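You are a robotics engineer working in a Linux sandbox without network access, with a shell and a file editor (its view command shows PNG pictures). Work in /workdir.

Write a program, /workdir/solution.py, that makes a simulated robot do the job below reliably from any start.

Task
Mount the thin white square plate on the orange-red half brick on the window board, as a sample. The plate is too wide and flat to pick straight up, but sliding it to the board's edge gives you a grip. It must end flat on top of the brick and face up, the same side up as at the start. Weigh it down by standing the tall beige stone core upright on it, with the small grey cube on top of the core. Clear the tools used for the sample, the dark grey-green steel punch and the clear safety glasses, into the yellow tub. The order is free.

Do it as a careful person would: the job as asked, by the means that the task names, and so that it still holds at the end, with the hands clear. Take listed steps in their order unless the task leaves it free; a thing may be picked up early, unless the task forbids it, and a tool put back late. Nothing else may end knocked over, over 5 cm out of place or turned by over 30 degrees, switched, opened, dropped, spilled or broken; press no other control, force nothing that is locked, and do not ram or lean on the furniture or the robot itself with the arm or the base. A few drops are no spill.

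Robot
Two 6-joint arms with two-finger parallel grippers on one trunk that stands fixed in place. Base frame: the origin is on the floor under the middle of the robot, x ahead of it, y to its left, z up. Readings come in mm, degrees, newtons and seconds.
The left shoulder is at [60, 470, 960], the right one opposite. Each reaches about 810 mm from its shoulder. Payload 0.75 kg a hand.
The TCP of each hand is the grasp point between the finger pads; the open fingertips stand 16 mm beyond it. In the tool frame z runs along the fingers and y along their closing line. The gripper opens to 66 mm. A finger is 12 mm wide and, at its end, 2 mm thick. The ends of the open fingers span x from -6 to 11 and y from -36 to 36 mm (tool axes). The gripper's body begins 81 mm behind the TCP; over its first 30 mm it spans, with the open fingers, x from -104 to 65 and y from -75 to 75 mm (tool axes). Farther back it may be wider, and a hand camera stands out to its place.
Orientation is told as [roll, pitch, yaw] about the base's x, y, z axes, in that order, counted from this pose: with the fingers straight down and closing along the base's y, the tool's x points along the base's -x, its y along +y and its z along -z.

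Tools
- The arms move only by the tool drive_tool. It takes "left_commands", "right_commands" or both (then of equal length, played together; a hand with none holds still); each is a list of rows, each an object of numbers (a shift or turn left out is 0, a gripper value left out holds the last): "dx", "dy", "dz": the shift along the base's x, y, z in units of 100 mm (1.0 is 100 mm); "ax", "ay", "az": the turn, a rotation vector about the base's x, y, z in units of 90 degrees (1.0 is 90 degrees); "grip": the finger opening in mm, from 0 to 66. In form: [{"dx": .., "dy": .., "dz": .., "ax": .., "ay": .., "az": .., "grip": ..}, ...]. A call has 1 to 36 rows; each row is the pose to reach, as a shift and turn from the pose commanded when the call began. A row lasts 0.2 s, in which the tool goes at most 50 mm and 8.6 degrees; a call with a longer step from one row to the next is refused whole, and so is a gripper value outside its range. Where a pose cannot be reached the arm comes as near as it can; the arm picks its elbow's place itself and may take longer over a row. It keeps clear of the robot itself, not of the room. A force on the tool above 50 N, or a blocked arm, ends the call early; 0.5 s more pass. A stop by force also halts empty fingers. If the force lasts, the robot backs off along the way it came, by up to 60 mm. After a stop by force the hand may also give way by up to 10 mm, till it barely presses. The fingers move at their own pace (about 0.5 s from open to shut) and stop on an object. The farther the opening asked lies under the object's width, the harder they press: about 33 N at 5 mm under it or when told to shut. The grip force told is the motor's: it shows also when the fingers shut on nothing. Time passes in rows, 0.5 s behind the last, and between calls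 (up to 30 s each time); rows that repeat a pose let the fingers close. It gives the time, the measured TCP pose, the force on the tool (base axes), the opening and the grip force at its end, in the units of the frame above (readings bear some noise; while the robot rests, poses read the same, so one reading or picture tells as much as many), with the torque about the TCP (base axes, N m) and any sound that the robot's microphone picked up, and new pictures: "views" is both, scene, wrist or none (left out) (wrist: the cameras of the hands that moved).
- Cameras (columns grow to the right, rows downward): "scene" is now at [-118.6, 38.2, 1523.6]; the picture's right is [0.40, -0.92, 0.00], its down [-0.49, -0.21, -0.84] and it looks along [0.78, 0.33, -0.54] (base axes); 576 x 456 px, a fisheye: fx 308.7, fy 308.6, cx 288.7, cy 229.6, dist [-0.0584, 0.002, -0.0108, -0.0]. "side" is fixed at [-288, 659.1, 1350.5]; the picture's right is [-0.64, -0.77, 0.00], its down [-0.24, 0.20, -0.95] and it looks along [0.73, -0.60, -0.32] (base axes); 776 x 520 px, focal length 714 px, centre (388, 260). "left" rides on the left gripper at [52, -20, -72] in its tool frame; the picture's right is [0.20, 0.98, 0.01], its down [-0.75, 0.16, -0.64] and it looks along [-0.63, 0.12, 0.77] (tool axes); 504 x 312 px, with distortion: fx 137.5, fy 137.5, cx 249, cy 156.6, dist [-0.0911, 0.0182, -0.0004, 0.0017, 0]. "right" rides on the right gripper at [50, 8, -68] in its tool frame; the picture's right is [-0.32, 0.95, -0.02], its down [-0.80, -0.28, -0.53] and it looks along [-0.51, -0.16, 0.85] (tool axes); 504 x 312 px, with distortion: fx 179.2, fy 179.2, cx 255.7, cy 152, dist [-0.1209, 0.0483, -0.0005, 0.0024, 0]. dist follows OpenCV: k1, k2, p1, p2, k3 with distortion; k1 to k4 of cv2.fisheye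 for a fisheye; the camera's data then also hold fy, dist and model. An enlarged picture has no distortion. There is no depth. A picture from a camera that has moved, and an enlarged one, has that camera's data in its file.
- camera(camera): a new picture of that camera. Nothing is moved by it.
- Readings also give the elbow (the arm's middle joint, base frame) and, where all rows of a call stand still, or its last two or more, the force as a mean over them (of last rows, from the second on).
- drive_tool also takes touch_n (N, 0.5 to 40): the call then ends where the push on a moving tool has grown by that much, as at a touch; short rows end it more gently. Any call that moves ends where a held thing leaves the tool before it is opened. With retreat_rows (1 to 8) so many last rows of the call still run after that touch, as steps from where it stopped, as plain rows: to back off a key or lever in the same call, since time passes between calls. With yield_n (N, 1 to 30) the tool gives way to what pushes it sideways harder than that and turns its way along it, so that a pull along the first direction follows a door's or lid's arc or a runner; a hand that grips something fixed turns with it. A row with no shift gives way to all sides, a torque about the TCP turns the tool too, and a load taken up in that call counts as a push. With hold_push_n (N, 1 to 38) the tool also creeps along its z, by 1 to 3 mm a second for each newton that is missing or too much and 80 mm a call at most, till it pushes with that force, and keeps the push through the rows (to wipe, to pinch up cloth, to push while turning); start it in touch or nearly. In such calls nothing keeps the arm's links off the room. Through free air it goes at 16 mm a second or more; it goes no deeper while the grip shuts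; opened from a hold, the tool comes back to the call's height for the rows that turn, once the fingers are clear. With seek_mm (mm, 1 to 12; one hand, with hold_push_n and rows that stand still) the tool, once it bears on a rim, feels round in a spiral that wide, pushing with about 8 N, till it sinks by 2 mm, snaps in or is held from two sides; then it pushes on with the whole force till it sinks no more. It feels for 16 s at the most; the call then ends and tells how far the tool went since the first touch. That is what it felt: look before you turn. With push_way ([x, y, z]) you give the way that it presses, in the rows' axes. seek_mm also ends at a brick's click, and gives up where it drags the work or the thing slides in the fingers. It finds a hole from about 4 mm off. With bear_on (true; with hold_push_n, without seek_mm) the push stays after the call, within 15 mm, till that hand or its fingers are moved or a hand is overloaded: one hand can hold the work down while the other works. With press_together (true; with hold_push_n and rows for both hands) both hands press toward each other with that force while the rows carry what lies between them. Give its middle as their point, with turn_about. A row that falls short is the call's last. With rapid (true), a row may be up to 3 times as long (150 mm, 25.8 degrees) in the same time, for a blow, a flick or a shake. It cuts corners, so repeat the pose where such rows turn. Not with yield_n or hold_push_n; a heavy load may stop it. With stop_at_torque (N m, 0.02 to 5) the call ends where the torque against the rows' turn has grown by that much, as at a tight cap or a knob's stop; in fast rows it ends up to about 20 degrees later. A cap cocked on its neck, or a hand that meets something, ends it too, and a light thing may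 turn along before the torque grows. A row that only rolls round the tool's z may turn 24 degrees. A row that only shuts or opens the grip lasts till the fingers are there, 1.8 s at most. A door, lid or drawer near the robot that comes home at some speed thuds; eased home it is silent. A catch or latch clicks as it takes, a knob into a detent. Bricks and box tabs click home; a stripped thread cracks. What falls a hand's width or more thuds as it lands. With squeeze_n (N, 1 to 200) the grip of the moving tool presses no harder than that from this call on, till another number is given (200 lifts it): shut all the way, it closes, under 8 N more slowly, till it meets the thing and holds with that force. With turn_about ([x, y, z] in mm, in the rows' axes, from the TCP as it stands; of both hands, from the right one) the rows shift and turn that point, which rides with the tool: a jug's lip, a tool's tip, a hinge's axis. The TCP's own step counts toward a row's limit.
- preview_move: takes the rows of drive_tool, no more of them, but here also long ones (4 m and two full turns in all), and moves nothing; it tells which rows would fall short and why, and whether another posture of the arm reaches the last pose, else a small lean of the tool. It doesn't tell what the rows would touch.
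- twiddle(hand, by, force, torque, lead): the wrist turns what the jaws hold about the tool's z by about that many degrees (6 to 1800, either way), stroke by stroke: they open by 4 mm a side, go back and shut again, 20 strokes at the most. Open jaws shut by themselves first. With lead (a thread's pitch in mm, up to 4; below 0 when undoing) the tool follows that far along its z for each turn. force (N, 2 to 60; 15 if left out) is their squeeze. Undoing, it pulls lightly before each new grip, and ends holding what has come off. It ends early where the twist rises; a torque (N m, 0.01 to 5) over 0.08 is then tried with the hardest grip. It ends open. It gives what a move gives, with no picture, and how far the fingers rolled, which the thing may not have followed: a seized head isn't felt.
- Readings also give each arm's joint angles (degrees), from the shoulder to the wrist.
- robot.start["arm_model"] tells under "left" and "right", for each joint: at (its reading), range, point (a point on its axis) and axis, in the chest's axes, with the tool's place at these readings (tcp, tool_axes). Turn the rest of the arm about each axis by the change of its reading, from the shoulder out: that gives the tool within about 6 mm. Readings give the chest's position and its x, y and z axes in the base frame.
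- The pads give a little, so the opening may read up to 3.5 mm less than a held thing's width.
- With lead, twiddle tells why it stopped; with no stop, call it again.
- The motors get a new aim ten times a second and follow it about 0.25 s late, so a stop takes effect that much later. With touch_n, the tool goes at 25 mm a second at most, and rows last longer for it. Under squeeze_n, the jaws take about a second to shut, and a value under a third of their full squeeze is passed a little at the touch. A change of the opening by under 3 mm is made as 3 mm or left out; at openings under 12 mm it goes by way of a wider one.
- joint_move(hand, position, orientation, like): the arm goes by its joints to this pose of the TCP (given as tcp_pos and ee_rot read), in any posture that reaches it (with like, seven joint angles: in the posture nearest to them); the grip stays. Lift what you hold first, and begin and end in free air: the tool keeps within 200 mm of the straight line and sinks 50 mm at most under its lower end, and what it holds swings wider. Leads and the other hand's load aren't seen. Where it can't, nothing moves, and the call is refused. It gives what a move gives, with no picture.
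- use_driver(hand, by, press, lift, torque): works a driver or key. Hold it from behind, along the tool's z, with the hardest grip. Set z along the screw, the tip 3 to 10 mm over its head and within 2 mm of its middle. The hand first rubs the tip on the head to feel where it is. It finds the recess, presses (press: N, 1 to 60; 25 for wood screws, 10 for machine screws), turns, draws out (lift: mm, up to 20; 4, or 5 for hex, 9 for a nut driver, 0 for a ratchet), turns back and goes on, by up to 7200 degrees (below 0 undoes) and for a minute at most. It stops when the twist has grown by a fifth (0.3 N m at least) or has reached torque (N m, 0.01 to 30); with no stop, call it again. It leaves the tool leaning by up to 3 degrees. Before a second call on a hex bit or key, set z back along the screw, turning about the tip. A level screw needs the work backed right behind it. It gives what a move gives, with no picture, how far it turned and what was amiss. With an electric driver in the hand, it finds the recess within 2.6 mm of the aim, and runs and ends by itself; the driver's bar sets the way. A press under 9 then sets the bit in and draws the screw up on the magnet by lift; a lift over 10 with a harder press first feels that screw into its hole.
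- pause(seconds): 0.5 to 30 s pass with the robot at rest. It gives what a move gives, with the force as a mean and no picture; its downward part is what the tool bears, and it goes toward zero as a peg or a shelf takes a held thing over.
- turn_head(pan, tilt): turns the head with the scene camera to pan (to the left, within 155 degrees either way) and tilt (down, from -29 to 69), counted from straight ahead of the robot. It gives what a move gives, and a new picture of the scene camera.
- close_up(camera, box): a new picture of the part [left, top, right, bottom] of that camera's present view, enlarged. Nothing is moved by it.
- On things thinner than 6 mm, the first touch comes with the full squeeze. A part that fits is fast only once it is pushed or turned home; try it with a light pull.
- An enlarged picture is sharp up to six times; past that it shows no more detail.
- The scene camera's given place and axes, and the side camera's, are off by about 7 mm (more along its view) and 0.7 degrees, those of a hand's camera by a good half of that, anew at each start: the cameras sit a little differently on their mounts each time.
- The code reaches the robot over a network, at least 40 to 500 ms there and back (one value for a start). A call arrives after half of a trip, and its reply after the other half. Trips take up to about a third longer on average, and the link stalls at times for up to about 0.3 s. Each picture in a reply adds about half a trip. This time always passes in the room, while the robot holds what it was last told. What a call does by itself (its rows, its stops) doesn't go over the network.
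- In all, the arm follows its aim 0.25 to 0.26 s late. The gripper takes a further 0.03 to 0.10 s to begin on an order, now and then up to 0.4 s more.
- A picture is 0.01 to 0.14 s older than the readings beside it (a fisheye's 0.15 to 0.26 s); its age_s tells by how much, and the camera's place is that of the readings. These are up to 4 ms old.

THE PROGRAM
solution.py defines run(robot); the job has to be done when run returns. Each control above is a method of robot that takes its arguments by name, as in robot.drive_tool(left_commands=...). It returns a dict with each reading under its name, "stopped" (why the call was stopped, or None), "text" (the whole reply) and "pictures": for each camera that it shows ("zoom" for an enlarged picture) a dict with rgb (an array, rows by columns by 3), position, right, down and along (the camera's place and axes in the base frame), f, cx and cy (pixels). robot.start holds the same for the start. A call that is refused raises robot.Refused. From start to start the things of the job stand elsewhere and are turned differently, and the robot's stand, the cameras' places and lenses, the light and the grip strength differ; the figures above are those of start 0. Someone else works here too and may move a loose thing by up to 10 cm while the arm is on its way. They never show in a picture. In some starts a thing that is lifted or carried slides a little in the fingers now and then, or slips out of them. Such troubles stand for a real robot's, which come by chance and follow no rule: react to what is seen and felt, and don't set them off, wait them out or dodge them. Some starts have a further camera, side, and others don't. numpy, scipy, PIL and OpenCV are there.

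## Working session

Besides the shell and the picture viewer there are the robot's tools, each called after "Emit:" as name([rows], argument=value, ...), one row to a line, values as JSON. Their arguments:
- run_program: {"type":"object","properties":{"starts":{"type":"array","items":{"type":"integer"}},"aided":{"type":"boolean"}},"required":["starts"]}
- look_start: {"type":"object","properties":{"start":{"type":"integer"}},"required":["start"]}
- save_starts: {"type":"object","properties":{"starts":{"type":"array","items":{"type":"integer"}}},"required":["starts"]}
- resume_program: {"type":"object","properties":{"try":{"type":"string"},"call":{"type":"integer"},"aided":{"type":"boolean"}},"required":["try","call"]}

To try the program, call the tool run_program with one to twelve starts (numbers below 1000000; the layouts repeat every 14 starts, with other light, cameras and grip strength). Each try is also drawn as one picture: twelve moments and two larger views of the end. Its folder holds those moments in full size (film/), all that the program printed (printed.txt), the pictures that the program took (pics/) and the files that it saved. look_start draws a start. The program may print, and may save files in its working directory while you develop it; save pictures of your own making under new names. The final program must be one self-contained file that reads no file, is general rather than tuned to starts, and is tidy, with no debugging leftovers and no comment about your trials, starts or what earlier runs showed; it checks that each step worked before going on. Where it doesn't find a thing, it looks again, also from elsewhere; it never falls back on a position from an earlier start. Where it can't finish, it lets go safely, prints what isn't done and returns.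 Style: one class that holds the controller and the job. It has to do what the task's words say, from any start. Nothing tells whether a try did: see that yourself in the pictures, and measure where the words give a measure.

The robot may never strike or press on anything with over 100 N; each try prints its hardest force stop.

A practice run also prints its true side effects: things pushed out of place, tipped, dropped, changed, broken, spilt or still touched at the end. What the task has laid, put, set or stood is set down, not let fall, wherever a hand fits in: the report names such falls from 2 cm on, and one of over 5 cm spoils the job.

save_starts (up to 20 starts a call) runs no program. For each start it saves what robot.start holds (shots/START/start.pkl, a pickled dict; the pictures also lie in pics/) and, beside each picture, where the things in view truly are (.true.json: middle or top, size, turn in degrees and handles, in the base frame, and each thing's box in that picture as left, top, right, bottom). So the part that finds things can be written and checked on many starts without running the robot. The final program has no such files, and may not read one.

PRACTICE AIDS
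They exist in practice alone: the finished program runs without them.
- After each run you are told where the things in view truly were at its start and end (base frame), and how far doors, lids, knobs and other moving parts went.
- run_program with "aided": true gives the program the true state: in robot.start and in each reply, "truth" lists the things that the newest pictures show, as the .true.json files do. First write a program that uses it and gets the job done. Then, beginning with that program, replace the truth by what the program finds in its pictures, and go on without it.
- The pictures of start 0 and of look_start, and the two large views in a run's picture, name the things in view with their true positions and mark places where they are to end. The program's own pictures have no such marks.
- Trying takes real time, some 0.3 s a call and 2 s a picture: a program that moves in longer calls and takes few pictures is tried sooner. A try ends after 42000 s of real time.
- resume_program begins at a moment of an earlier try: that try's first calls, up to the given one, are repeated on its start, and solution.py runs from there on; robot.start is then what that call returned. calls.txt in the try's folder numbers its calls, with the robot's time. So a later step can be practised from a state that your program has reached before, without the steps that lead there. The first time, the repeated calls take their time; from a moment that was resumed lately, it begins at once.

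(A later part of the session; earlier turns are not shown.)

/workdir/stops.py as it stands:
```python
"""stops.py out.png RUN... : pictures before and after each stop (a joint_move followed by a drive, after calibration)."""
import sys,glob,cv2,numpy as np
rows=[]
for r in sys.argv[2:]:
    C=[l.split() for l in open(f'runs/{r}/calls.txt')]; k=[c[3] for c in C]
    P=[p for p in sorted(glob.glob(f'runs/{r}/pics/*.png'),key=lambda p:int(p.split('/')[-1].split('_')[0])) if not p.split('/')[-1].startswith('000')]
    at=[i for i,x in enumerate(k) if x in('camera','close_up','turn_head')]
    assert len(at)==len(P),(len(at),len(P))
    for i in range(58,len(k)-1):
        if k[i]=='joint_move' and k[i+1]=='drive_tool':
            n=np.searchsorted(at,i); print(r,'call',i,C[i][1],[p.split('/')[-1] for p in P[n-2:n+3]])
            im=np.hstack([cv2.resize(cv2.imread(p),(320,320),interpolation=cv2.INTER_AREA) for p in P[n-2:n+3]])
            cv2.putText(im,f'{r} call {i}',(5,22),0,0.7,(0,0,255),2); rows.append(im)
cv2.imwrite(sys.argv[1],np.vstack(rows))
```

Emit:
run_program(starts=[70210,70211,70212,70213,70214,70215,70216,70217,70218,70219,70220,70221])

```text
start 70210: the program ran to its end; ended at 763 s after 349 calls; force stops 0; side effects: none; picture: runs/037_start70210/film.png
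truly, at the start (base frame, mm): safety glasses middle [344.0, 154.0, 880.0], turned 96.0 degrees; rinsing tub middle [445.0, 423.0, 926.0], turned 28.0 degrees; masonry punch middle [404.0, 220.0, 871.0], turned -83.0 degrees; blank face plate middle [518.0, 65.0, 865.0], turned -113.0 degrees; half brick middle [387.0, -49.0, 892.0], turned 11.0 degrees; stone core middle [559.0, -54.0, 933.0], turned 47.0 degrees; cement mortar cube middle [481.0, 289.0, 881.0], turned 73.0 degrees; yellow card middle [314.0, 513.0, 862.0], its own corners [[286.0, 537.0, 861.0], [293.0, 483.0, 861.0], [342.0, 489.0, 861.0], [336.0, 543.0, 861.0]], 100% lying open
truly, at the end (base frame, mm): safety glasses middle [418.0, 394.0, 931.0], turned -64.0 degrees; rinsing tub middle [444.0, 419.0, 926.0], turned 29.0 degrees; masonry punch middle [447.0, 414.0, 934.0], turned -43.0 degrees; blank face plate middle [388.0, -48.0, 927.0], turned -134.0 degrees; half brick middle [387.0, -49.0, 892.0], turned 11.0 degrees; stone core middle [389.0, -49.0, 1004.0], turned 0.0 degrees; cement mortar cube middle [384.0, -47.0, 1097.0], turned -50.0 degrees; laser level head middle [389.0, 657.0, 1016.0], turned to 0.0 degrees (shut 0.0, open 360.0); yellow card middle [314.0, 513.0, 862.0], its own corners [[286.0, 537.0, 861.0], [293.0, 483.0, 861.0], [342.0, 489.0, 861.0], [336.0, 543.0, 861.0]], 100% lying open; laser level middle [384.0, 657.0, 981.0], turned -97.0 degrees; offcut of red cord middle [323.0, 763.0, 866.0]
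truly, parts that move: laser level head turns from 0 (shut) to 360 (open) degrees: 0 at the start, 0 to 0 on the way, 0 at the end; laser level power button slides from 0 (shut) to 3 (open) mm: -0 at the start, -0 to -0 on the way, -0 at the end; front window left casement turns from 0 (shut) to 75 (open) degrees: 0 at the start, 0 to 0 on the way, 0 at the end; front window right casement turns from 0 (shut) to 75 (open) degrees: 0 at the start, 0 to 0 on the way, 0 at the end
Setback: something has been moved
The job is done.

start 70211: the program ran to its end; ended at 890 s after 355 calls; force stops 0; side effects: none; picture: runs/037_start70211/film.png
truly, at the start (base frame, mm): safety glasses middle [396.0, 186.0, 884.0], turned 80.0 degrees; rinsing tub middle [529.0, 323.0, 930.0], turned -107.0 degrees; masonry punch middle [452.0, 172.0, 876.0], turned -92.0 degrees; blank face plate middle [405.0, 6.0, 870.0], turned 151.0 degrees; half brick middle [401.0, -122.0, 896.0], turned -1.0 degrees; stone core middle [521.0, -89.0, 938.0], turned -143.0 degrees; cement mortar cube middle [557.0, 64.0, 885.0], turned -24.0 degrees; scrap of red barrier tape middle [494.0, -219.0, 871.0], its own corners [[413.0, -211.0, 865.0], [425.0, -261.0, 869.0], [574.0, -227.0, 868.0], [563.0, -179.0, 865.0]], 81% lying open
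truly, at the end (base frame, mm): safety glasses middle [503.0, 306.0, 935.0], turned 108.0 degrees; rinsing tub middle [531.0, 318.0, 930.0], turned -108.0 degrees; masonry punch middle [535.0, 313.0, 939.0], turned -69.0 degrees; blank face plate middle [403.0, -121.0, 932.0], turned 137.0 degrees; half brick middle [401.0, -122.0, 896.0], turned -1.0 degrees; stone core middle [404.0, -121.0, 1009.0], turned 168.0 degrees; cement mortar cube middle [398.0, -115.0, 1101.0], turned -64.0 degrees; yellow card middle [414.0, 468.0, 866.0], its own corners [[390.0, 496.0, 865.0], [388.0, 441.0, 865.0], [438.0, 440.0, 865.0], [440.0, 495.0, 866.0]], 100% lying open; laser level middle [503.0, 601.0, 986.0], turned -105.0 degrees
truly, parts that move: laser level head turns from 0 (shut) to 360 (open) degrees: 0 at the start, 0 to 0 on the way, 0 at the end; laser level power button slides from 0 (shut) to 3 (open) mm: -0 at the start, -0 to -0 on the way, -0 at the end; front window left casement turns from 0 (shut) to 75 (open) degrees: 0 at the start, 0 to 0 on the way, 0 at the end; front window right casement turns from 0 (shut) to 75 (open) degrees: 0 at the start, 0 to 0 on the way, 0 at the end
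Setback: something has been moved
The job is done.

start 70212: the program ran to its end; ended at 890 s after 375 calls; force stops 0; side effects: none; picture: runs/037_start70212/film.png
truly, at the start (base frame, mm): safety glasses middle [384.0, 218.0, 876.0], turned -112.0 degrees; rinsing tub middle [515.0, 309.0, 922.0], turned -99.0 degrees; masonry punch middle [428.0, 149.0, 867.0], turned -112.0 degrees; blank face plate middle [489.0, -25.0, 862.0], turned -85.0 degrees; half brick middle [368.0, -117.0, 888.0], turned 167.0 degrees; stone core middle [475.0, -135.0, 929.0], turned -166.0 degrees; cement mortar cube middle [554.0, 79.0, 877.0], turned 101.0 degrees; scrap of red barrier tape middle [446.0, -229.0, 863.0], its own corners [[366.0, -217.0, 857.0], [375.0, -268.0, 861.0], [525.0, -242.0, 859.0], [518.0, -193.0, 857.0]], 81% lying open
truly, at the end (base frame, mm): safety glasses middle [555.0, 354.0, 927.0], turned 15.0 degrees; rinsing tub middle [532.0, 383.0, 922.0], turned -97.0 degrees; masonry punch middle [538.0, 384.0, 931.0], turned 40.0 degrees; blank face plate middle [371.0, -116.0, 923.0], turned -79.0 degrees; half brick middle [368.0, -117.0, 888.0], turned 167.0 degrees; stone core middle [371.0, -115.0, 1001.0], turned -170.0 degrees; cement mortar cube middle [369.0, -112.0, 1093.0], turned 29.0 degrees; yellow card middle [408.0, 461.0, 858.0], its own corners [[385.0, 490.0, 857.0], [381.0, 436.0, 857.0], [431.0, 432.0, 857.0], [435.0, 486.0, 857.0]], 100% lying open; laser level middle [505.0, 588.0, 978.0], turned -109.0 degrees
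truly, parts that move: laser level head turns from 0 (shut) to 360 (open) degrees: 0 at the start, 0 to 0 on the way, 0 at the end; laser level power button slides from 0 (shut) to 3 (open) mm: -0 at the start, -0 to -0 on the way, -0 at the end; front window right casement turns from 0 (shut) to 75 (open) degrees: 0 at the start, 0 to 0 on the way, 0 at the end; front window left casement turns from 0 (shut) to 75 (open) degrees: 0 at the start, 0 to 0 on the way, 0 at the end
Setback: something has been moved
The job is done.

start 70213: the program ran to its end; ended at 812 s after 340 calls; force stops 0; side effects: none; picture: runs/037_start70213/film.png
truly, at the start (base frame, mm): safety glasses middle [314.0, 172.0, 893.0], turned 91.0 degrees; rinsing tub middle [406.0, 395.0, 939.0], turned 3.0 degrees; masonry punch middle [371.0, 212.0, 884.0], turned 87.0 degrees; blank face plate middle [327.0, 18.0, 878.0], turned -112.0 degrees; half brick middle [294.0, -121.0, 905.0], turned 82.0 degrees; stone core middle [448.0, -110.0, 946.0], turned 95.0 degrees; cement mortar cube middle [483.0, 123.0, 894.0], turned 103.0 degrees; yellow card middle [324.0, 476.0, 875.0], its own corners [[300.0, 504.0, 874.0], [298.0, 449.0, 874.0], [347.0, 447.0, 874.0], [350.0, 502.0, 874.0]], 100% lying open; long batten middle [182.0, -1026.0, 987.0], turned -92.0 degrees; laser level head middle [419.0, 606.0, 1029.0], turned to 0.0 degrees (shut 0.0, open 360.0)
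truly, at the end (base frame, mm): safety glasses middle [443.0, 374.0, 944.0], turned -142.0 degrees; rinsing tub middle [416.0, 394.0, 939.0], turned 5.0 degrees; masonry punch middle [419.0, 398.0, 947.0], turned 53.0 degrees; blank face plate middle [296.0, -121.0, 940.0], turned -128.0 degrees; half brick middle [294.0, -121.0, 905.0], turned 82.0 degrees; stone core middle [295.0, -121.0, 1017.0], turned 97.0 degrees; cement mortar cube middle [295.0, -118.0, 1110.0], turned 20.0 degrees; yellow card middle [324.0, 476.0, 875.0], its own corners [[300.0, 504.0, 874.0], [298.0, 449.0, 874.0], [347.0, 447.0, 874.0], [350.0, 502.0, 874.0]], 100% lying open; laser level middle [415.0, 607.0, 994.0], turned -106.0 degrees; scrap of red barrier tape middle [392.0, -212.0, 879.0], its own corners [[312.0, -204.0, 874.0], [323.0, -254.0, 878.0], [472.0, -222.0, 876.0], [462.0, -173.0, 874.0]], 81% lying open; offcut of red cord middle [423.0, 703.0, 879.0]
truly, parts that move: laser level head turns from 0 (shut) to 360 (open) degrees: 0 at the start, 0 to 0 on the way, 0 at the end; laser level power button slides from 0 (shut) to 3 (open) mm: -0 at the start, -0 to -0 on the way, -0 at the end; front window right casement turns from 0 (shut) to 75 (open) degrees: 0 at the start, 0 to 0 on the way, 0 at the end; front window left casement turns from 0 (shut) to 75 (open) degrees: 0 at the start, 0 to 0 on the way, 0 at the end
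The job is done.

start 70214: the program ran to its end; ended at 788 s after 334 calls; force stops 0; side effects: none; picture: runs/037_start70214/film.png
truly, at the start (base frame, mm): safety glasses middle [393.0, 236.0, 892.0], turned 96.0 degrees; rinsing tub middle [518.0, 343.0, 938.0], turned -98.0 degrees; masonry punch middle [466.0, 181.0, 883.0], turned -71.0 degrees; blank face plate middle [457.0, 22.0, 877.0], turned 90.0 degrees; half brick middle [387.0, -102.0, 904.0], turned -87.0 degrees; stone core middle [505.0, -76.0, 945.0], turned 25.0 degrees; cement mortar cube middle [561.0, 205.0, 893.0], turned -90.0 degrees; long batten middle [272.0, -1017.0, 985.0], turned -92.0 degrees; yellow card middle [402.0, 485.0, 874.0], its own corners [[378.0, 513.0, 873.0], [376.0, 458.0, 873.0], [426.0, 457.0, 873.0], [428.0, 512.0, 873.0]], 100% lying open
truly, at the end (base frame, mm): safety glasses middle [485.0, 331.0, 943.0], turned 90.0 degrees; rinsing tub middle [516.0, 342.0, 938.0], turned -96.0 degrees; masonry punch middle [517.0, 337.0, 946.0], turned -72.0 degrees; blank face plate middle [380.0, -101.0, 939.0], turned 108.0 degrees; half brick middle [387.0, -102.0, 904.0], turned -87.0 degrees; stone core middle [381.0, -100.0, 1016.0], turned -23.0 degrees; cement mortar cube middle [379.0, -96.0, 1109.0], turned -158.0 degrees; yellow card middle [402.0, 485.0, 874.0], its own corners [[378.0, 513.0, 873.0], [376.0, 458.0, 873.0], [426.0, 457.0, 873.0], [428.0, 512.0, 873.0]], 100% lying open; laser level middle [492.0, 617.0, 993.0], turned -106.0 degrees
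truly, parts that move: laser level head turns from 0 (shut) to 360 (open) degrees: 0 at the start, 0 to 0 on the way, 0 at the end; laser level power button slides from 0 (shut) to 3 (open) mm: -0 at the start, -0 to -0 on the way, -0 at the end; front window left casement turns from 0 (shut) to 75 (open) degrees: 0 at the start, 0 to 0 on the way, 0 at the end; front window right casement turns from 0 (shut) to 75 (open) degrees: 0 at the start, 0 to 0 on the way, 0 at the end
The job is done.

start 70215: the program ran to its end; ended at 756 s after 316 calls; force stops 0; side effects: none; picture: runs/037_start70215/film.png
truly, at the start (base frame, mm): safety glasses middle [285.0, 139.0, 889.0], turned -90.0 degrees; rinsing tub middle [403.0, 314.0, 936.0], turned -96.0 degrees; masonry punch middle [350.0, 145.0, 881.0], turned -91.0 degrees; blank face plate middle [411.0, -14.0, 875.0], turned -158.0 degrees; half brick middle [327.0, -129.0, 901.0], turned -177.0 degrees; stone core middle [416.0, -133.0, 943.0], turned -8.0 degrees; cement mortar cube middle [431.0, 82.0, 890.0], turned -95.0 degrees; scrap of red barrier tape middle [398.0, -238.0, 876.0], its own corners [[318.0, -236.0, 871.0], [333.0, -285.0, 875.0], [479.0, -241.0, 873.0], [465.0, -193.0, 871.0]], 81% lying open; front window right casement middle [591.0, -7.0, 1452.0], turned to 0.0 degrees (shut 0.0, open 75.0); yellow card middle [272.0, 441.0, 871.0], its own corners [[246.0, 468.0, 871.0], [248.0, 413.0, 871.0], [298.0, 415.0, 871.0], [296.0, 470.0, 871.0]], 100% lying open
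truly, at the end (base frame, mm): safety glasses middle [373.0, 302.0, 940.0], turned -81.0 degrees; rinsing tub middle [403.0, 313.0, 936.0], turned -97.0 degrees; masonry punch middle [405.0, 308.0, 944.0], turned -70.0 degrees; blank face plate middle [317.0, -125.0, 937.0], turned -155.0 degrees; half brick middle [327.0, -129.0, 901.0], turned -177.0 degrees; stone core middle [322.0, -126.0, 1014.0], turned -1.0 degrees; cement mortar cube middle [321.0, -127.0, 1107.0], turned -162.0 degrees; laser level power button middle [286.0, 593.0, 912.0], slid to -0.0 (shut 0.0, open 3.0); laser level middle [352.0, 580.0, 991.0], turned -101.0 degrees; yellow card middle [272.0, 441.0, 871.0], its own corners [[246.0, 468.0, 871.0], [248.0, 413.0, 871.0], [298.0, 415.0, 871.0], [296.0, 470.0, 871.0]], 100% lying open; offcut of red cord middle [324.0, 697.0, 875.0]; scrap of red barrier tape middle [398.0, -238.0, 876.0], its own corners [[318.0, -236.0, 871.0], [333.0, -285.0, 875.0], [479.0, -241.0, 873.0], [465.0, -193.0, 871.0]], 81% lying open
truly, parts that move: front window right casement turns from 0 (shut) to 75 (open) degrees: 0 at the start, 0 to 0 on the way, 0 at the end; laser level head turns from 0 (shut) to 360 (open) degrees: 0 at the start, 0 to 0 on the way, 0 at the end; laser level power button slides from 0 (shut) to 3 (open) mm: -0 at the start, -0 to -0 on the way, -0 at the end; front window left casement turns from 0 (shut) to 75 (open) degrees: 0 at the start, 0 to 0 on the way, 0 at the end
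The job is done.

start 70216: the program ran to its end; ended at 841 s after 337 calls; force stops 0; side effects: none; picture: runs/037_start70216/film.png
truly, at the start (base frame, mm): safety glasses middle [286.0, 203.0, 884.0], turned -87.0 degrees; rinsing tub middle [402.0, 402.0, 930.0], turned 82.0 degrees; masonry punch middle [370.0, 221.0, 875.0], turned -82.0 degrees; blank face plate middle [365.0, 51.0, 870.0], turned 76.0 degrees; half brick middle [350.0, -81.0, 896.0], turned -55.0 degrees; stone core middle [477.0, -25.0, 938.0], turned -134.0 degrees; cement mortar cube middle [473.0, 127.0, 885.0], turned -126.0 degrees; long batten middle [302.0, -1007.0, 978.0], turned -85.0 degrees; front window right casement middle [595.0, 64.0, 1447.0], turned to 0.0 degrees (shut 0.0, open 75.0); yellow card middle [260.0, 501.0, 866.0], its own corners [[232.0, 526.0, 865.0], [237.0, 471.0, 865.0], [287.0, 475.0, 865.0], [282.0, 530.0, 865.0]], 100% lying open
truly, at the end (base frame, mm): safety glasses middle [429.0, 369.0, 935.0], turned 36.0 degrees; rinsing tub middle [406.0, 392.0, 930.0], turned 86.0 degrees; masonry punch middle [409.0, 397.0, 939.0], turned 44.0 degrees; blank face plate middle [344.0, -78.0, 932.0], turned 53.0 degrees; half brick middle [350.0, -81.0, 896.0], turned -55.0 degrees; stone core middle [345.0, -78.0, 1009.0], turned 172.0 degrees; cement mortar cube middle [340.0, -72.0, 1101.0], turned -158.0 degrees; yellow card middle [260.0, 501.0, 866.0], its own corners [[232.0, 526.0, 865.0], [237.0, 471.0, 865.0], [287.0, 475.0, 865.0], [282.0, 530.0, 865.0]], 100% lying open; laser level middle [334.0, 642.0, 986.0], turned -99.0 degrees; laser level power button middle [267.0, 653.0, 907.0], slid to -0.0 (shut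 0.0, open 3.0); offcut of red cord middle [297.0, 759.0, 870.0]
truly, parts that move: front window right casement turns from 0 (shut) to 75 (open) degrees: 0 at the start, 0 to 0 on the way, 0 at the end; laser level head turns from 0 (shut) to 360 (open) degrees: 0 at the start, 0 to 0 on the way, 0 at the end; laser level power button slides from 0 (shut) to 3 (open) mm: -0 at the start, -0 to -0 on the way, -0 at the end; front window left casement turns from 0 (shut) to 75 (open) degrees: 0 at the start, 0 to 0 on the way, 0 at the end
The job is done.

start 70217: the program ran to its end; ended at 842 s after 341 calls; force stops 0; side effects: none; picture: runs/037_start70217/film.png
truly, at the start (base frame, mm): safety glasses middle [343.0, 227.0, 892.0], turned 74.0 degrees; rinsing tub middle [472.0, 443.0, 938.0], turned -93.0 degrees; masonry punch middle [413.0, 261.0, 883.0], turned -90.0 degrees; blank face plate middle [481.0, 97.0, 878.0], turned 76.0 degrees; half brick middle [342.0, -30.0, 904.0], turned -2.0 degrees; stone core middle [482.0, 6.0, 945.0], turned 104.0 degrees; cement mortar cube middle [528.0, 245.0, 893.0], turned 173.0 degrees; scrap of red barrier tape middle [434.0, -128.0, 879.0], its own corners [[353.0, -120.0, 873.0], [364.0, -170.0, 877.0], [513.0, -138.0, 875.0], [504.0, -89.0, 873.0]], 81% lying open; yellow card middle [363.0, 559.0, 874.0], its own corners [[339.0, 588.0, 873.0], [337.0, 533.0, 873.0], [387.0, 531.0, 873.0], [389.0, 586.0, 873.0]], 100% lying open
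truly, at the end (base frame, mm): safety glasses middle [445.0, 417.0, 943.0], turned 113.0 degrees; rinsing tub middle [472.0, 442.0, 938.0], turned -95.0 degrees; masonry punch middle [475.0, 437.0, 947.0], turned -51.0 degrees; blank face plate middle [344.0, -31.0, 939.0], turned 32.0 degrees; half brick middle [342.0, -30.0, 904.0], turned -2.0 degrees; stone core middle [344.0, -32.0, 1017.0], turned 136.0 degrees; cement mortar cube middle [339.0, -31.0, 1109.0], turned 121.0 degrees; yellow card middle [363.0, 559.0, 874.0], its own corners [[339.0, 588.0, 873.0], [337.0, 533.0, 873.0], [387.0, 531.0, 873.0], [389.0, 586.0, 873.0]], 100% lying open; laser level head middle [458.0, 690.0, 1028.0], turned to 0.0 degrees (shut 0.0, open 360.0); laser level power button middle [388.0, 710.0, 915.0], slid to -0.0 (shut 0.0, open 3.0); laser level middle [453.0, 691.0, 994.0], turned -106.0 degrees
truly, parts that move: laser level head turns from 0 (shut) to 360 (open) degrees: 0 at the start, 0 to 0 on the way, 0 at the end; laser level power button slides from 0 (shut) to 3 (open) mm: -0 at the start, -0 to -0 on the way, -0 at the end; front window right casement turns from 0 (shut) to 75 (open) degrees: 0 at the start, 0 to 0 on the way, 0 at the end; front window left casement turns from 0 (shut) to 75 (open) degrees: 0 at the start, 0 to 0 on the way, 0 at the end
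The job is done.

start 70218: the program ran to its end; ended at 777 s after 310 calls; force stops 0; side effects: none; picture: runs/037_start70218/film.png
truly, at the start (base frame, mm): safety glasses middle [312.0, 450.0, 877.0], turned 97.0 degrees; rinsing tub middle [451.0, 496.0, 923.0], turned -92.0 degrees; masonry punch middle [395.0, 318.0, 868.0], turned -68.0 degrees; blank face plate middle [383.0, 144.0, 862.0], turned -90.0 degrees; half brick middle [315.0, 29.0, 889.0], turned -3.0 degrees; stone core middle [401.0, 9.0, 930.0], turned 16.0 degrees; cement mortar cube middle [516.0, 210.0, 878.0], turned -92.0 degrees; long batten middle [182.0, -881.0, 971.0], turned -93.0 degrees; yellow card middle [346.0, 618.0, 859.0], its own corners [[322.0, 647.0, 858.0], [319.0, 592.0, 858.0], [369.0, 590.0, 858.0], [372.0, 645.0, 858.0]], 100% lying open; laser level middle [439.0, 749.0, 978.0], turned -107.0 degrees
truly, at the end (base frame, mm): safety glasses middle [432.0, 470.0, 928.0], turned 129.0 degrees; rinsing tub middle [452.0, 496.0, 923.0], turned -92.0 degrees; masonry punch middle [456.0, 493.0, 931.0], turned -40.0 degrees; blank face plate middle [316.0, 30.0, 924.0], turned -110.0 degrees; half brick middle [315.0, 29.0, 889.0], turned -3.0 degrees; stone core middle [315.0, 27.0, 1001.0], turned -8.0 degrees; cement mortar cube middle [311.0, 28.0, 1094.0], turned -121.0 degrees; yellow card middle [346.0, 618.0, 859.0], its own corners [[322.0, 647.0, 858.0], [319.0, 592.0, 858.0], [369.0, 590.0, 858.0], [372.0, 645.0, 858.0]], 100% lying open; laser level middle [439.0, 749.0, 978.0], turned -107.0 degrees
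truly, parts that move: laser level head turns from 0 (shut) to 360 (open) degrees: 0 at the start, 0 to 0 on the way, 0 at the end; laser level power button slides from 0 (shut) to 3 (open) mm: -0 at the start, -0 to -0 on the way, -0 at the end; front window left casement turns from 0 (shut) to 75 (open) degrees: 0 at the start, 0 to 0 on the way, 0 at the end; front window right casement turns from 0 (shut) to 75 (open) degrees: 0 at the start, 0 to 0 on the way, 0 at the end
The job is done.

start 70219: the program ran to its end; ended at 1217 s after 448 calls; force stops 0; side effects: none; picture: runs/037_start70219/film.png
truly, at the start (base frame, mm): safety glasses middle [390.0, 250.0, 887.0], turned -81.0 degrees; rinsing tub middle [466.0, 430.0, 934.0], turned 19.0 degrees; masonry punch middle [451.0, 244.0, 879.0], turned -94.0 degrees; blank face plate middle [432.0, 59.0, 873.0], turned 109.0 degrees; half brick middle [426.0, -73.0, 899.0], turned 6.0 degrees; stone core middle [558.0, 11.0, 941.0], turned 61.0 degrees; cement mortar cube middle [530.0, 188.0, 888.0], turned 104.0 degrees; yellow card middle [363.0, 514.0, 869.0], its own corners [[336.0, 539.0, 869.0], [341.0, 484.0, 869.0], [391.0, 489.0, 869.0], [385.0, 544.0, 869.0]], 100% lying open
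truly, at the end (base frame, mm): safety glasses middle [441.0, 406.0, 938.0], turned -93.0 degrees; rinsing tub middle [467.0, 428.0, 934.0], turned 19.0 degrees; masonry punch middle [474.0, 419.0, 945.0], turned 130.0 degrees; blank face plate middle [432.0, -75.0, 935.0], turned 111.0 degrees; half brick middle [426.0, -73.0, 899.0], turned 6.0 degrees; stone core middle [428.0, -65.0, 1012.0], turned 64.0 degrees; cement mortar cube middle [421.0, -55.0, 1105.0], turned 39.0 degrees; yellow card middle [363.0, 514.0, 869.0], its own corners [[336.0, 539.0, 869.0], [341.0, 484.0, 869.0], [391.0, 489.0, 869.0], [385.0, 544.0, 869.0]], 100% lying open; laser level middle [434.0, 657.0, 989.0], turned -98.0 degrees; offcut of red cord middle [368.0, 741.0, 873.0]
truly, parts that move: laser level head turns from 0 (shut) to 360 (open) degrees: 0 at the start, 0 to 0 on the way, 0 at the end; laser level power button slides from 0 (shut) to 3 (open) mm: -0 at the start, -0 to -0 on the way, -0 at the end; front window right casement turns from 0 (shut) to 75 (open) degrees: 0 at the start, 0 to 0 on the way, 0 at the end; front window left casement turns from 0 (shut) to 75 (open) degrees: 0 at the start, 0 to 0 on the way, 0 at the end
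Setback: no sign of the cube
Setback: no sign of the cube
Setback: no sign of the cube
The job is done.

start 70220: the program ran to its end; ended at 1013 s after 371 calls; force stops 0; side effects: none; picture: runs/037_start70220/film.png
truly, at the start (base frame, mm): safety glasses middle [352.0, 98.0, 878.0], turned -90.0 degrees; rinsing tub middle [466.0, 304.0, 924.0], turned -167.0 degrees; masonry punch middle [414.0, 131.0, 869.0], turned -84.0 degrees; blank face plate middle [331.0, -41.0, 864.0], turned 158.0 degrees; half brick middle [339.0, -148.0, 890.0], turned 87.0 degrees; stone core middle [456.0, -32.0, 931.0], turned 6.0 degrees; cement mortar cube middle [507.0, 134.0, 879.0], turned -159.0 degrees; yellow card middle [351.0, 434.0, 860.0], its own corners [[328.0, 463.0, 859.0], [324.0, 408.0, 859.0], [374.0, 404.0, 859.0], [378.0, 459.0, 859.0]], 100% lying open
truly, at the end (base frame, mm): safety glasses middle [439.0, 290.0, 929.0], turned 103.0 degrees; rinsing tub middle [467.0, 303.0, 924.0], turned -167.0 degrees; masonry punch middle [470.0, 297.0, 933.0], turned -71.0 degrees; blank face plate middle [346.0, -148.0, 926.0], turned 131.0 degrees; half brick middle [339.0, -148.0, 890.0], turned 87.0 degrees; stone core middle [346.0, -149.0, 1003.0], turned 9.0 degrees; cement mortar cube middle [341.0, -143.0, 1095.0], turned 119.0 degrees; laser level head middle [451.0, 561.0, 1014.0], turned to 0.0 degrees (shut 0.0, open 360.0); yellow card middle [351.0, 434.0, 860.0], its own corners [[328.0, 463.0, 859.0], [324.0, 408.0, 859.0], [374.0, 404.0, 859.0], [378.0, 459.0, 859.0]], 100% lying open; laser level middle [446.0, 562.0, 980.0], turned -108.0 degrees; scrap of red barrier tape middle [398.0, -256.0, 865.0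], its own corners [[318.0, -245.0, 859.0], [327.0, -295.0, 863.0], [477.0, -268.0, 861.0], [469.0, -219.0, 859.0]], 81% lying open; offcut of red cord middle [435.0, 665.0, 864.0]
truly, parts that move: laser level head turns from 0 (shut) to 360 (open) degrees: 0 at the start, 0 to 0 on the way, 0 at the end; laser level power button slides from 0 (shut) to 3 (open) mm: -0 at the start, -0 to -0 on the way, -0 at the end; front window left casement turns from 0 (shut) to 75 (open) degrees: 0 at the start, 0 to 0 on the way, 0 at the end; front window right casement turns from 0 (shut) to 75 (open) degrees: 0 at the start, 0 to 0 on the way, 0 at the end
Setback: the left arm was stopped: stopped in row 7 (left hand): the held thing left the tool; the commanded pose is now the measured one
The job is done.

start 70221: the program ran to its end; ended at 890 s after 351 calls; force stops 0; side effects: none; picture: runs/037_start70221/film.png
truly, at the start (base frame, mm): safety glasses middle [387.0, 214.0, 881.0], turned -96.0 degrees; rinsing tub middle [507.0, 363.0, 927.0], turned -88.0 degrees; masonry punch middle [471.0, 137.0, 872.0], turned 84.0 degrees; blank face plate middle [526.0, -28.0, 866.0], turned 109.0 degrees; half brick middle [391.0, -89.0, 893.0], turned -110.0 degrees; stone core middle [549.0, -125.0, 934.0], turned -117.0 degrees; cement mortar cube middle [550.0, 83.0, 882.0], turned 172.0 degrees; scrap of red barrier tape middle [464.0, -214.0, 867.0], its own corners [[385.0, -203.0, 862.0], [394.0, -253.0, 866.0], [544.0, -226.0, 864.0], [536.0, -177.0, 862.0]], 81% lying open
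truly, at the end (base frame, mm): safety glasses middle [526.0, 326.0, 932.0], turned 28.0 degrees; rinsing tub middle [510.0, 354.0, 927.0], turned -86.0 degrees; masonry punch middle [513.0, 358.0, 935.0], turned 37.0 degrees; blank face plate middle [387.0, -86.0, 928.0], turned 99.0 degrees; half brick middle [391.0, -89.0, 893.0], turned -110.0 degrees; stone core middle [393.0, -85.0, 1005.0], turned -152.0 degrees; cement mortar cube middle [390.0, -85.0, 1098.0], turned 120.0 degrees; yellow card middle [419.0, 476.0, 863.0], its own corners [[396.0, 505.0, 862.0], [392.0, 450.0, 862.0], [442.0, 447.0, 862.0], [446.0, 501.0, 862.0]], 100% lying open; laser level middle [514.0, 604.0, 982.0], turned -108.0 degrees
truly, parts that move: laser level head turns from 0 (shut) to 360 (open) degrees: 0 at the start, 0 to 0 on the way, 0 at the end; laser level power button slides from 0 (shut) to 3 (open) mm: -0 at the start, -0 to -0 on the way, -0 at the end; front window left casement turns from 0 (shut) to 75 (open) degrees: 0 at the start, 0 to 0 on the way, 0 at the end; front window right casement turns from 0 (shut) to 75 (open) degrees: 0 at the start, 0 to 0 on the way, 0 at the end
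The job is done.
```

```bash
cd /workdir; cat > ends.py <<'E'
import cv2,glob,sys,numpy as np
ims=[]
for r in sorted(glob.glob('runs/%s_start*'%sys.argv[1])):
    f=sorted(glob.glob(r+'/film/*.png'))[-1]; im=cv2.imread(f); 
    c=cv2.resize(im[105:255,170:450],None,fx=1.3,fy=1.3,interpolation=cv2.INTER_CUBIC); cv2.putText(c,r.split('start')[1],(4,16),0,0.55,(0,0,255),2); ims.append(c)
while len(ims)%4: ims.append(ims[0]*0)
cv2.imwrite('v/ends.png',np.vstack([np.hstack(ims[i:i+4]) for i in range(0,len(ims),4)]))
E
python ends.py 037; python stops.py v/out.png 037_start70220; cat v/l1.txt v/l2.txt | awk '{print $3}' | sort | uniq -c; grep -h FAIL v/l1.txt v/l2.txt | cut -c1-300
```

```text
037_start70220 call 77 237.2 ['097_zoom.png', '098_left.png', '107_zoom.png', '108_zoom.png', '109_zoom.png']
     35 OK
```

View /workdir/v/ends.png

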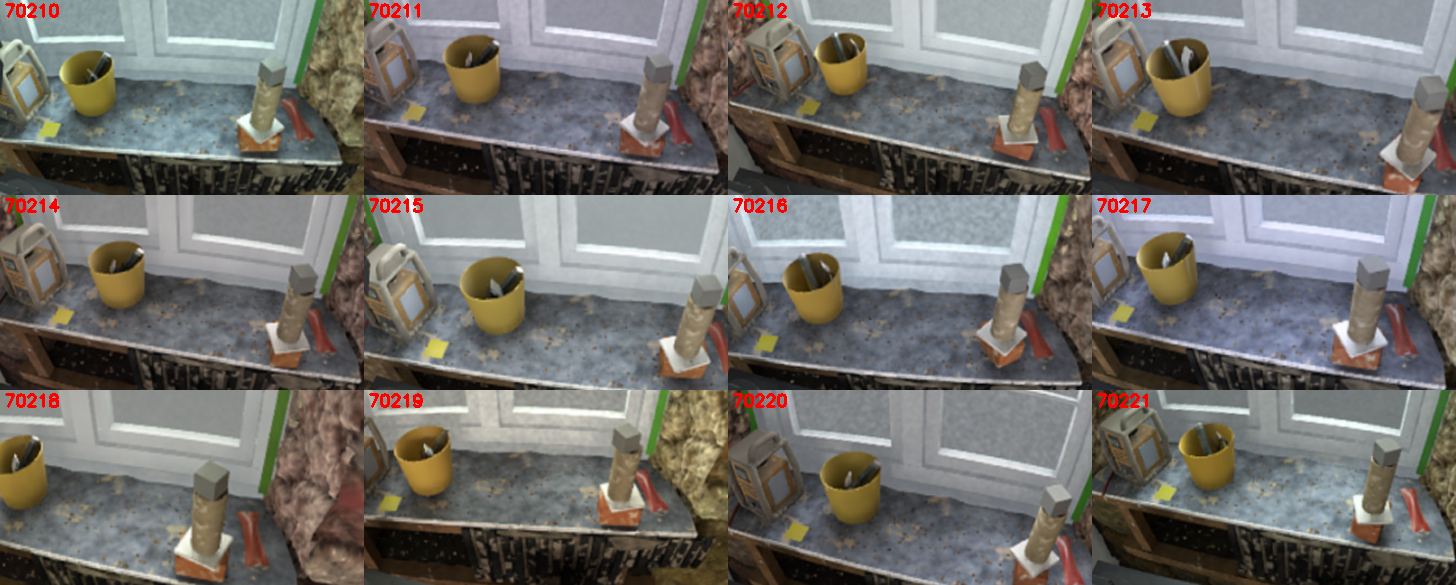

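View /workdir/v/out.png

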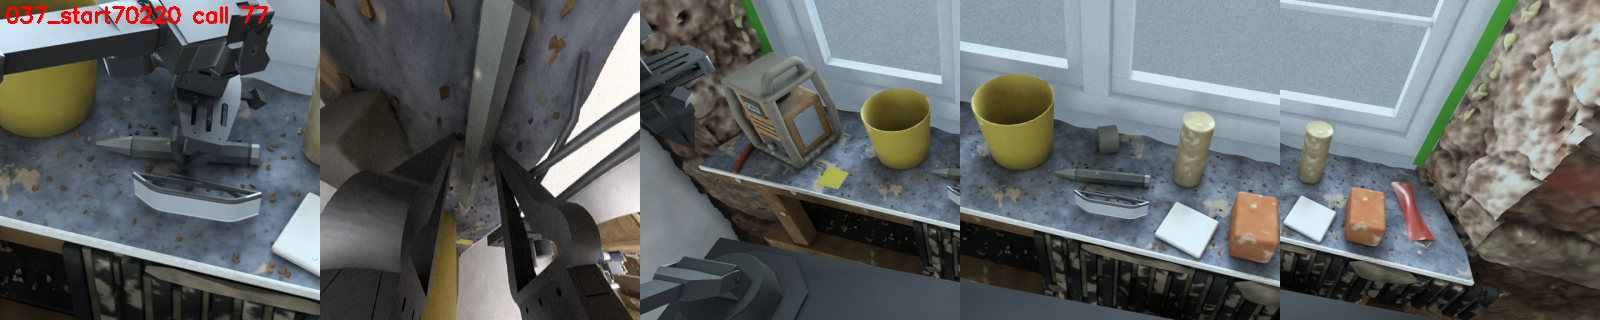

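```bash
cd /workdir && cat src/p5_find.py; awk '$4!="drive_tool"{printf "%s:%s:%s ",$1,int($2),substr($4,1,2)}' runs/037_start70219/calls.txt | tail -c 1300
```

```text
    # ---------------------------------------------------------------- finding things

    def convex_parts(self, name):
        """A thing's shape, as the corners of its convex parts."""
        half = np.array(SIZES[name]) / 2
        if name == "tub":
            return [self.rod((0, 0, -half[Z]), (0, 0, half[Z]), TUB_FOOT_RADIUS, half[X], 48)]
        if name == "core":
            return [self.rod((0, 0, -half[Z]), (0, 0, half[Z]), half[X], sides=32)]
        if name == "punch":
            return [self.rod((-50, 0, 0), (78, 0, 0), 12, sides=6),
                    self.rod((-91, 0, 0), (-52, 0, 0), 2.5, 11, 6),
                    self.rod((82, 0, 0), (91, 0, 0), 11, sides=6)]
        if name == "glasses":
            bow = [(-66, -2), (-40, -16.5), (40, -16.5), (66, -2)]
            wires = [(2.2, [(x, y, 16) for x, y in bow]),
                     (2.2, [(66, -2, 15), (-30, 15, 0.5), (-50, 17, -17)]),
                     (2.2, [(-66, -2, 15), (30, 9.5, 1.5), (50, 11.5, -16)]),
                     (0.4, [(-66, -2, 13)] + [(x, y, -18.5) for x, y in bow] + [(66, -2, 13)])]
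            return [self.rod(start, end, radius)
                    for radius, line in wires for start, end in zip(line, line[1:])]
        bevel = {"brick": 4, "plate": 1}.get(name, 0)
        slabs = half - bevel * (1 - np.eye(3))
        return [np.vstack([self.corners(-slab, slab) for slab in slabs])]

    def edge_model(self, name):
        """Points on a thing's edges, each with the edge's direction and its two faces' normals."""
        samples = []
        for part in self.convex_parts(name):
            hull = ConvexHull(part)
            for face, neighbours in enumerate(hull.neighbors):
                for corner, other in enumerate(neighbours):
                    normals = hull.equations[[face, other], :3]
                    start, end = part[np.delete(hull.simplices[face], corner)]
                    length = np.linalg.norm(end - start)
                    if face < other and normals[0] @ normals[1] < 0.9999:
                        count = int(length / (1.5 if name == "punch" and length < 60 else 4))
                        samples += [(start + (end - start) * (i + 0.5) / count,
                                     (end - start) / length, *normals) for i in range(count)]
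        return np.swapaxes(samples, 0, 1)

    def outline(self, name, pose, view):
        """The edge points that a view would show of a thing, their direction bins, inner points."""
        points, directions, first, second = self.edge_models[name]
        to_eye = (np.linalg.inv(pose) @ self.camera_pose(view))[:3, 3] - points
        facing = (first * to_eye).sum(1) > 0, (second * to_eye).sum(1) > 0
        sharp = ((first * second).sum(1) < 0.3) & (name != "glasses")
        shown = (facing[0] != facing[1]) | (facing[0] & sharp)
        if name == "punch":
            shown[sharp] = np.where(np.abs(first[:, X]) < 0.9, *facing)[sharp]
        edge, farther = self.apply(pose, [points[shown], (points + directions)[shown]])
        step = self.project(view, farther) - self.project(view, edge)
        bins = np.round(np.arctan2(step[:, 1], step[:, 0]) / np.pi * EDGE_BINS).astype(int)
        inner = np.transpose(self.combinations(*[(-0.3, 0, 0.3)] * 3)) * SIZES[name]
        if name == "glasses":
            inner[:, Y] = -16.5
        if name == "punch":
            inner = inner * (1.05, 1, 1) + (14, 0, 0)
        return edge, bins % EDGE_BINS, self.apply(pose, inner)

    @staticmethod
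    def log_image(rgb, blur):
        return np.log(cv2.GaussianBlur(rgb.astype(np.float32), (0, 0), blur) + 8)

    def edge_maps(self, view):
        """For each direction, how clearly a straight edge runs through each pixel, from 0 to 1."""
        if "edges" not in view:
            image = self.log_image(view["rgb"], 0.6)
            image = 2 * image - image.mean(2, keepdims=True)
            rows, columns = np.mgrid[-8:9, -8:9]
            maps = []
            for angle in np.arange(EDGE_BINS) * np.pi / EDGE_BINS:
                along = columns * np.cos(angle) + rows * np.sin(angle)
                across = rows * np.cos(angle) - columns * np.sin(angle)
                halves = []
                for middle in (-3.5, 3.5):
                    kernel = across * np.exp(-across ** 2 / 1.6 - (along - middle) ** 2 / 8)
                    kernel -= np.abs(kernel) * kernel.sum() / np.abs(kernel).sum()
                    halves.append(cv2.filter2D(image, -1, 2 * kernel / np.abs(kernel).sum()))
                maps.append(np.sqrt(np.maximum(np.einsum("ijk,ijk->ij", *halves) / 3, 0)))
            maps = np.maximum(np.array(maps) - 0.7 * np.roll(maps, EDGE_BINS // 2, 0), 0)
            view["edges"] = maps / (maps + 0.1)
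        return view["edges"]

    def evidence(self, name, view, hidden):
        """Edge maps and the thing's colour map; hidden pixels speak neither for nor against it."""
        image = self.log_image(view["rgb"], 1.5) - self.board_colours[view["camera"]]
        usual, spread = np.float32(COLOURS[name])
        tones = cv2.transform(image, np.array([(1, -1, 0), (0, -1, 1), (0, 1, 0)]))
        colour = 1 / (1 + (((tones - usual) / spread) ** 2).mean(2) ** 2)
        if name == "punch":
            green = np.uint8(np.clip(128 - 500 * (tones[..., 0] + tones[..., 1]), 0, 255))
            excess = cv2.blur(np.float32(green), (5, 5)) - cv2.medianBlur(green, 151)
            colour = np.sqrt(colour) * np.clip((excess - 8) / 22, 0, 1)
        maps = np.concatenate([self.edge_maps(view), colour[None]], dtype=np.float32)
        seen = cv2.erode(np.uint8(view["seen"] & ~hidden), np.ones((5, 5)), borderValue=0) > 0
        maps[:-1, ~seen], maps[-1, ~seen] = UNSEEN, 0.5
        return view, maps, seen

    def rate(self, name, pose, offsets, evidence, most=200):
        """How well the pictures bear out the thing at a pose, shifted by each of the offsets."""
        pose, offsets = self.shift(*offsets.mean(0)) @ pose, offsets - offsets.mean(0)
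        total = 0
        for view, maps, _ in evidence:
            edge, bins, inner = self.outline(name, pose, view)
            every = len(edge) // most + 1
            edge, bins, inner = edge[::every], bins[::every], inner[::2]
            camera = view["lens"] @ np.linalg.inv(self.camera_pose(view))[:3]
            base = np.float32(np.vstack([edge, inner]) @ camera[:, :3].T + camera[:, 3]).T
            u, v, depth = base[:, None] + np.float32(camera[:, :3] @ offsets.T)[:, :, None]
            depth = np.maximum(depth, 1)
            columns = np.clip(u / depth + 0.5, 0, maps.shape[2] - 1).astype(np.int32)
            rows = np.clip(v / depth + 0.5, 0, maps.shape[1] - 1).astype(np.int32)
            layers = np.r_[bins, np.full(len(inner), EDGE_BINS)].astype(np.int32)
            values = maps.take((layers * maps.shape[1] + rows) * maps.shape[2] + columns)
            sharpness = values[:, :len(edge)].sum(1) / max(len(edge), 1)
            total += sharpness * (0.3 + 0.7 * values[:, len(edge):].mean(1))
        return total / len(evidence) * SCORE_FACTORS.get(name, 1)

    def refine(self, name, pose, evidence, frame, steps=(1.5, 0.4)):
        """The best pose nearby, shifted in the frame's x and y and turned about its z."""
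        radius = np.linalg.norm(SIZES[name]) / 2
        for step in steps:
            shifts = np.arange(-4, 5) * step
            offsets = np.transpose(self.combinations(shifts, shifts)) @ frame[:3, :2].T
            turned = self.turned(name, pose, frame, np.degrees(np.arange(-3, 4) * step / radius))
            scores = np.array([self.rate(name, each, offsets, evidence) for each in turned])
            i, j = np.unravel_index(scores.argmax(), scores.shape)
            pose = self.shift(*offsets[j]) @ turned[i]
        return scores.max(), pose

    @staticmethod
    def turned(name, pose, frame, angles):
        """A thing's pose turned on the spot about the frame's z, unless that changes nothing."""
        if name in ("tub", "core") and abs(pose[:3, Z] @ frame[:3, Z]) > 0.99:
            return pose[None]
        poses = np.tile(pose, (len(angles), 1, 1))
        turns = Rotation.from_rotvec(np.outer(angles, frame[:3, Z]), degrees=True)
        poses[:, :3, :3] = turns.as_matrix() @ pose[:3, :3]
        return poses

    def search(self, name, pose, evidence, frame, reach, swing):
        """The best score and pose within reach along the frame's x and y, and swing about its z."""
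        coarse = [(view, np.array([cv2.dilate(layer, np.ones((5, 5))) for layer in maps]), seen)
                  for view, maps, seen in evidence]
        y, x = self.combinations(*[np.arange(-far, far + 1, 4) for far in reach[::-1]])
        offsets = np.c_[x, y] @ frame[:3, :2].T
        count = int(np.radians(swing) * np.linalg.norm(SIZES[name]) / 10) + 1
        turned = self.turned(name, pose, frame, np.linspace(-swing, swing, 2 * count + 1))
        strips = np.array_split(offsets, int(reach[1] / 80) + 1)
        scores = np.array([np.hstack([self.rate(name, each, strip, coarse, 50) for strip in strips])
                           for each in turned])
        best_turn, best = scores.argmax(0), scores.max(0)
        found = []
        while len(found) < 4 + 2 * len(strips) and best.max() > 0.7 * scores.max():
            j = best.argmax()
            guess = self.shift(*offsets[j]) @ turned[best_turn[j]]
            guesses = self.turned(name, guess, frame, (0, 180) if swing >= 180 else (0,))
            found += [self.refine(name, each, evidence, frame, (1.5,)) for each in guesses]
            best[np.linalg.norm(offsets - offsets[j], axis=1) < 9] = 0
        return self.refine(name, max(found, key=FIRST)[1], evidence, frame, (1.0, 0.3))

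    def height_of(self, name, pose):
        """How far a thing's middle is above its lowest point."""
        return -(np.vstack(self.convex_parts(name)) @ pose[..., Z, :3, None]).min((-2, -1))

    def top_of(self, name):
        """A level frame in the middle of a thing's top."""
        pose = self.things[name]
        return self.shift(*pose[:3, 3]) @ self.shift(z=self.height_of(name, pose))

    def on_board(self, pose):
        return (np.linalg.inv(self.board) @ pose)[..., :3, 3]

    def hidden_by(self, view, things):
        blocks = [self.apply(pose, np.vstack(self.convex_parts(name)))
                  for name, pose in things.items()]
        return self.covered(view, blocks, 1)

    def find(self, name, views, found):
        """The best score and pose of a thing anywhere on the board or on its support."""
        evidence = [self.evidence(name, view, self.hidden_by(view, found)) for view in views]
        middle = self.board @ self.shift(BOARD_DEPTH / 2, np.mean(WORK_SPAN))
        reach, results = (BOARD_DEPTH / 2, np.ptp(WORK_SPAN) / 2 - 30), []
        support = {**self.last_seen, **found}.get(SUPPORTS.get(name))
        if support is not None:
            half = self.height_of(SUPPORTS[name], support)
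            if name == "plate" or self.on_board(support)[Z] > half + 20:
                top = self.shift(*support[:3, 3]) @ self.shift(z=half + SIZES[name][Z] / 2)
                bare = [self.evidence(name, view, np.zeros_like(view["seen"])) for view in views]
                score, pose = self.search(name, top, bare, self.board, (36, 36), SWINGS[name])
                results.append((0.85 * score, pose))
        for roll in ROLLS.get(name, (0,)):
            attitude = self.turn(X, roll)
            pose = middle @ self.shift(z=self.height_of(name, attitude)) @ attitude
            results.append(self.search(name, pose, evidence, self.board, reach, SWINGS[name]))
            if max(score for score, _ in results) > 1.4 * GOOD_SCORE:
                break
        return max(results, key=FIRST)

    def evidence_near(self, name, pose, views):
        """Evidence for a thing near a pose, hidden where other things are nearer to the camera."""
        loads = {held: self.tool(hand) @ at for hand, (held, at) in self.held.items()}
        others = {other: at for other, at in {**self.things, **loads}.items() if other != name}
        evidence = []
        for view in views:
            eye = self.camera_pose(view)
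            nearer = {other: at for other, at in others.items()
                      if np.linalg.norm((at - eye)[:3, 3]) < np.linalg.norm((pose - eye)[:3, 3])}
            evidence.append(self.evidence(name, view, self.hidden_by(view, nearer)))
        return evidence

    def confirm(self, name, pose, evidence, hidden_score=1.05 * GOOD_SCORE):
        """The score and best fit of a thing near a pose. What is hidden gets the hidden score."""
        score, pose = self.refine(name, pose, evidence, self.board)
        shown = 0
        for view, _, seen in evidence:
            pixels = self.project(view, self.outline(name, pose, view)[0])
            columns, rows = np.clip(pixels, 0, np.array(seen.shape[::-1]) - 1).astype(int).T
            shown += seen[rows, columns].mean()
        total = score * len(evidence) - NEUTRAL_SCORE * (len(evidence) - shown)
        return (total + hidden_score * max(1 - shown, 0)) / max(shown, 1), pose

    def board_view(self):
        """A view of the whole board from the head camera."""
        space = self.corners((-60, WORK_SPAN[0], 0), (BOARD_DEPTH, WORK_SPAN[1], 260))
        return self.scene_view(self.apply(self.board, space))

    def locate(self, name, views, found):
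        """The best score and pose of a thing: where it was last, or anywhere else."""
        guesses = [(self.find(name, views, found)[1], POOR_SCORE)]
        if name in self.last_seen:
            guesses.append((self.last_seen[name], GOOD_SCORE))
        options = [self.confirm(name, guess, self.evidence_near(name, guess, views), hidden_score)
                   for guess, hidden_score in guesses]
        return max([(score * (self.on_board(pose)[X] > 0), pose) for score, pose in options],
                   key=FIRST)

    def survey(self):
        """Finds all things outside the tub, with the arms at rest; if need be, from the hands."""
        for hand in SIDES:
            self.rest(hand)
        self.last_seen.update(self.things)
        views, found = [self.board_view()], {}
        for name in SIZES:
            score, pose = self.locate(name, views[:1], found)
            if score < GOOD_SCORE and name not in self.cleared:
                views += [] if views[1:] else self.views_from_hands(2)
                score, pose = self.locate(name, views, found)
            if score > (1.15 * GOOD_SCORE if name in self.cleared else FAIR_SCORE):
                found[name] = pose
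                self.cleared.pop(name, None)
        self.cleared.update({name: at for name, at in self.dropped.items() if name not in found})
        self.things, self.dropped = found, {}

    def has_moved(self, name, views, doubt=True):
        """Tells whether the views show a thing better at another place nearby, and notes that."""
        pose = self.things[name]
        evidence = self.evidence_near(name, pose, views)
        score, _ = self.confirm(name, pose, evidence)
        if score > GOOD_SCORE and not doubt:
            return False
        across = self.shift(*self.board[:3, X] * (BOARD_DEPTH / 2 - self.on_board(pose)[X])) @ pose
        reach = BOARD_DEPTH / 2, 110
        _, rival = self.search(name, across, evidence, self.board, reach, SWINGS[name])
        rival_score, rival = self.confirm(name, rival, evidence, NEUTRAL_SCORE)
        elsewhere = np.linalg.norm((rival - pose)[:3, 3]) > 12
        if elsewhere and rival_score > max(GOOD_SCORE, 1.15 * score):
            self.things[name] = rival
            return True
        if doubt and score < POOR_SCORE:
            raise self.Setback(f"lost sight of the {name}")
        return False

    def look_again(self, name, views):
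        """Tells whether someone has moved any of the things. The named one has to be in sight."""
        moved = [self.has_moved(other, views, other == name) for other in self.things]
        return any(moved)

    def refit_load(self, hand, views):
        """Finds how the held thing has slid or swung between the pads."""
        name, in_hand = self.held[hand]
        tool = self.tool(hand)
        pose = tool @ in_hand
        evidence = self.evidence_near(name, pose, views)
        lengthwise = self.heading(self.turn(X, -90) @ in_hand[:, np.argmax(SIZES[name])])
        pads = tool @ self.turn(X, 90) @ self.turn(Z, lengthwise)
        score, near = self.refine(name, pose, evidence, pads, (0.8, 0.3))
        reach, swing, factor = SLIDES[name]
        rival_score, rival = self.search(name, pose, evidence, pads, reach, swing)
        slid = rival_score > factor * score
        self.held[hand] = name, np.linalg.inv(tool) @ (rival if slid else near)
 160:393:ca 166:414:cl 167:415:cl 168:415:cl 169:416:ca 198:456:cl 199:457:ca 204:472:jo 205:472:cl 206:473:cl 207:473:cl 210:510:cl 211:510:cl 212:510:cl 213:511:ca 220:524:cl 221:524:ca 226:540:jo 227:541:cl 228:541:cl 229:541:cl 233:575:cl 234:576:cl 235:576:cl 236:577:ca 241:587:cl 242:588:ca 248:601:cl 249:601:cl 250:601:cl 251:602:ca 259:616:cl 260:616:ca 266:642:jo 267:642:cl 268:642:cl 269:643:cl 273:672:cl 274:673:cl 275:673:cl 276:674:ca 281:684:cl 282:685:ca 292:710:jo 293:710:cl 294:711:cl 295:711:cl 299:736:cl 300:737:cl 301:737:cl 302:738:ca 307:749:cl 308:749:ca 313:759:cl 314:759:cl 315:760:cl 316:760:ca 318:767:cl 319:767:cl 320:768:cl 321:768:ca 327:779:cl 328:780:ca 333:796:jo 334:797:cl 335:797:cl 336:797:cl 340:819:cl 341:819:cl 342:820:cl 343:820:ca 348:831:cl 349:831:ca 354:846:cl 355:846:cl 356:846:cl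 357:847:ca 363:858:cl 364:858:ca 368:871:jo 369:872:cl 370:872:cl 371:872:cl 373:892:ca 376:906:ca 379:922:jo 382:930:ca 385:946:ca 389:963:jo 390:970:cl 391:970:cl 392:971:cl 394:988:ca 397:1003:ca 400:1018:jo 403:1027:ca 405:1031:ca 407:1036:jo 408:1041:cl 409:1042:cl 410:1042:cl 412:1059:ca 415:1074:ca 418:1088:jo 421:1095:ca 424:1110:ca 427:1127:jo 428:1131:cl 429:1132:cl 430:1132:cl 433:1157:ca 435:1162:ca 438:1176:jo 442:1185:ca 445:1200:ca 448:1217:jo 
```

Emit:
save_starts(starts=[70219])

```text
shots/70219: start.pkl, pics/000_scene.true.json, pics/000_right.true.json, pics/000_left.true.json, pics/000_side.true.json
```

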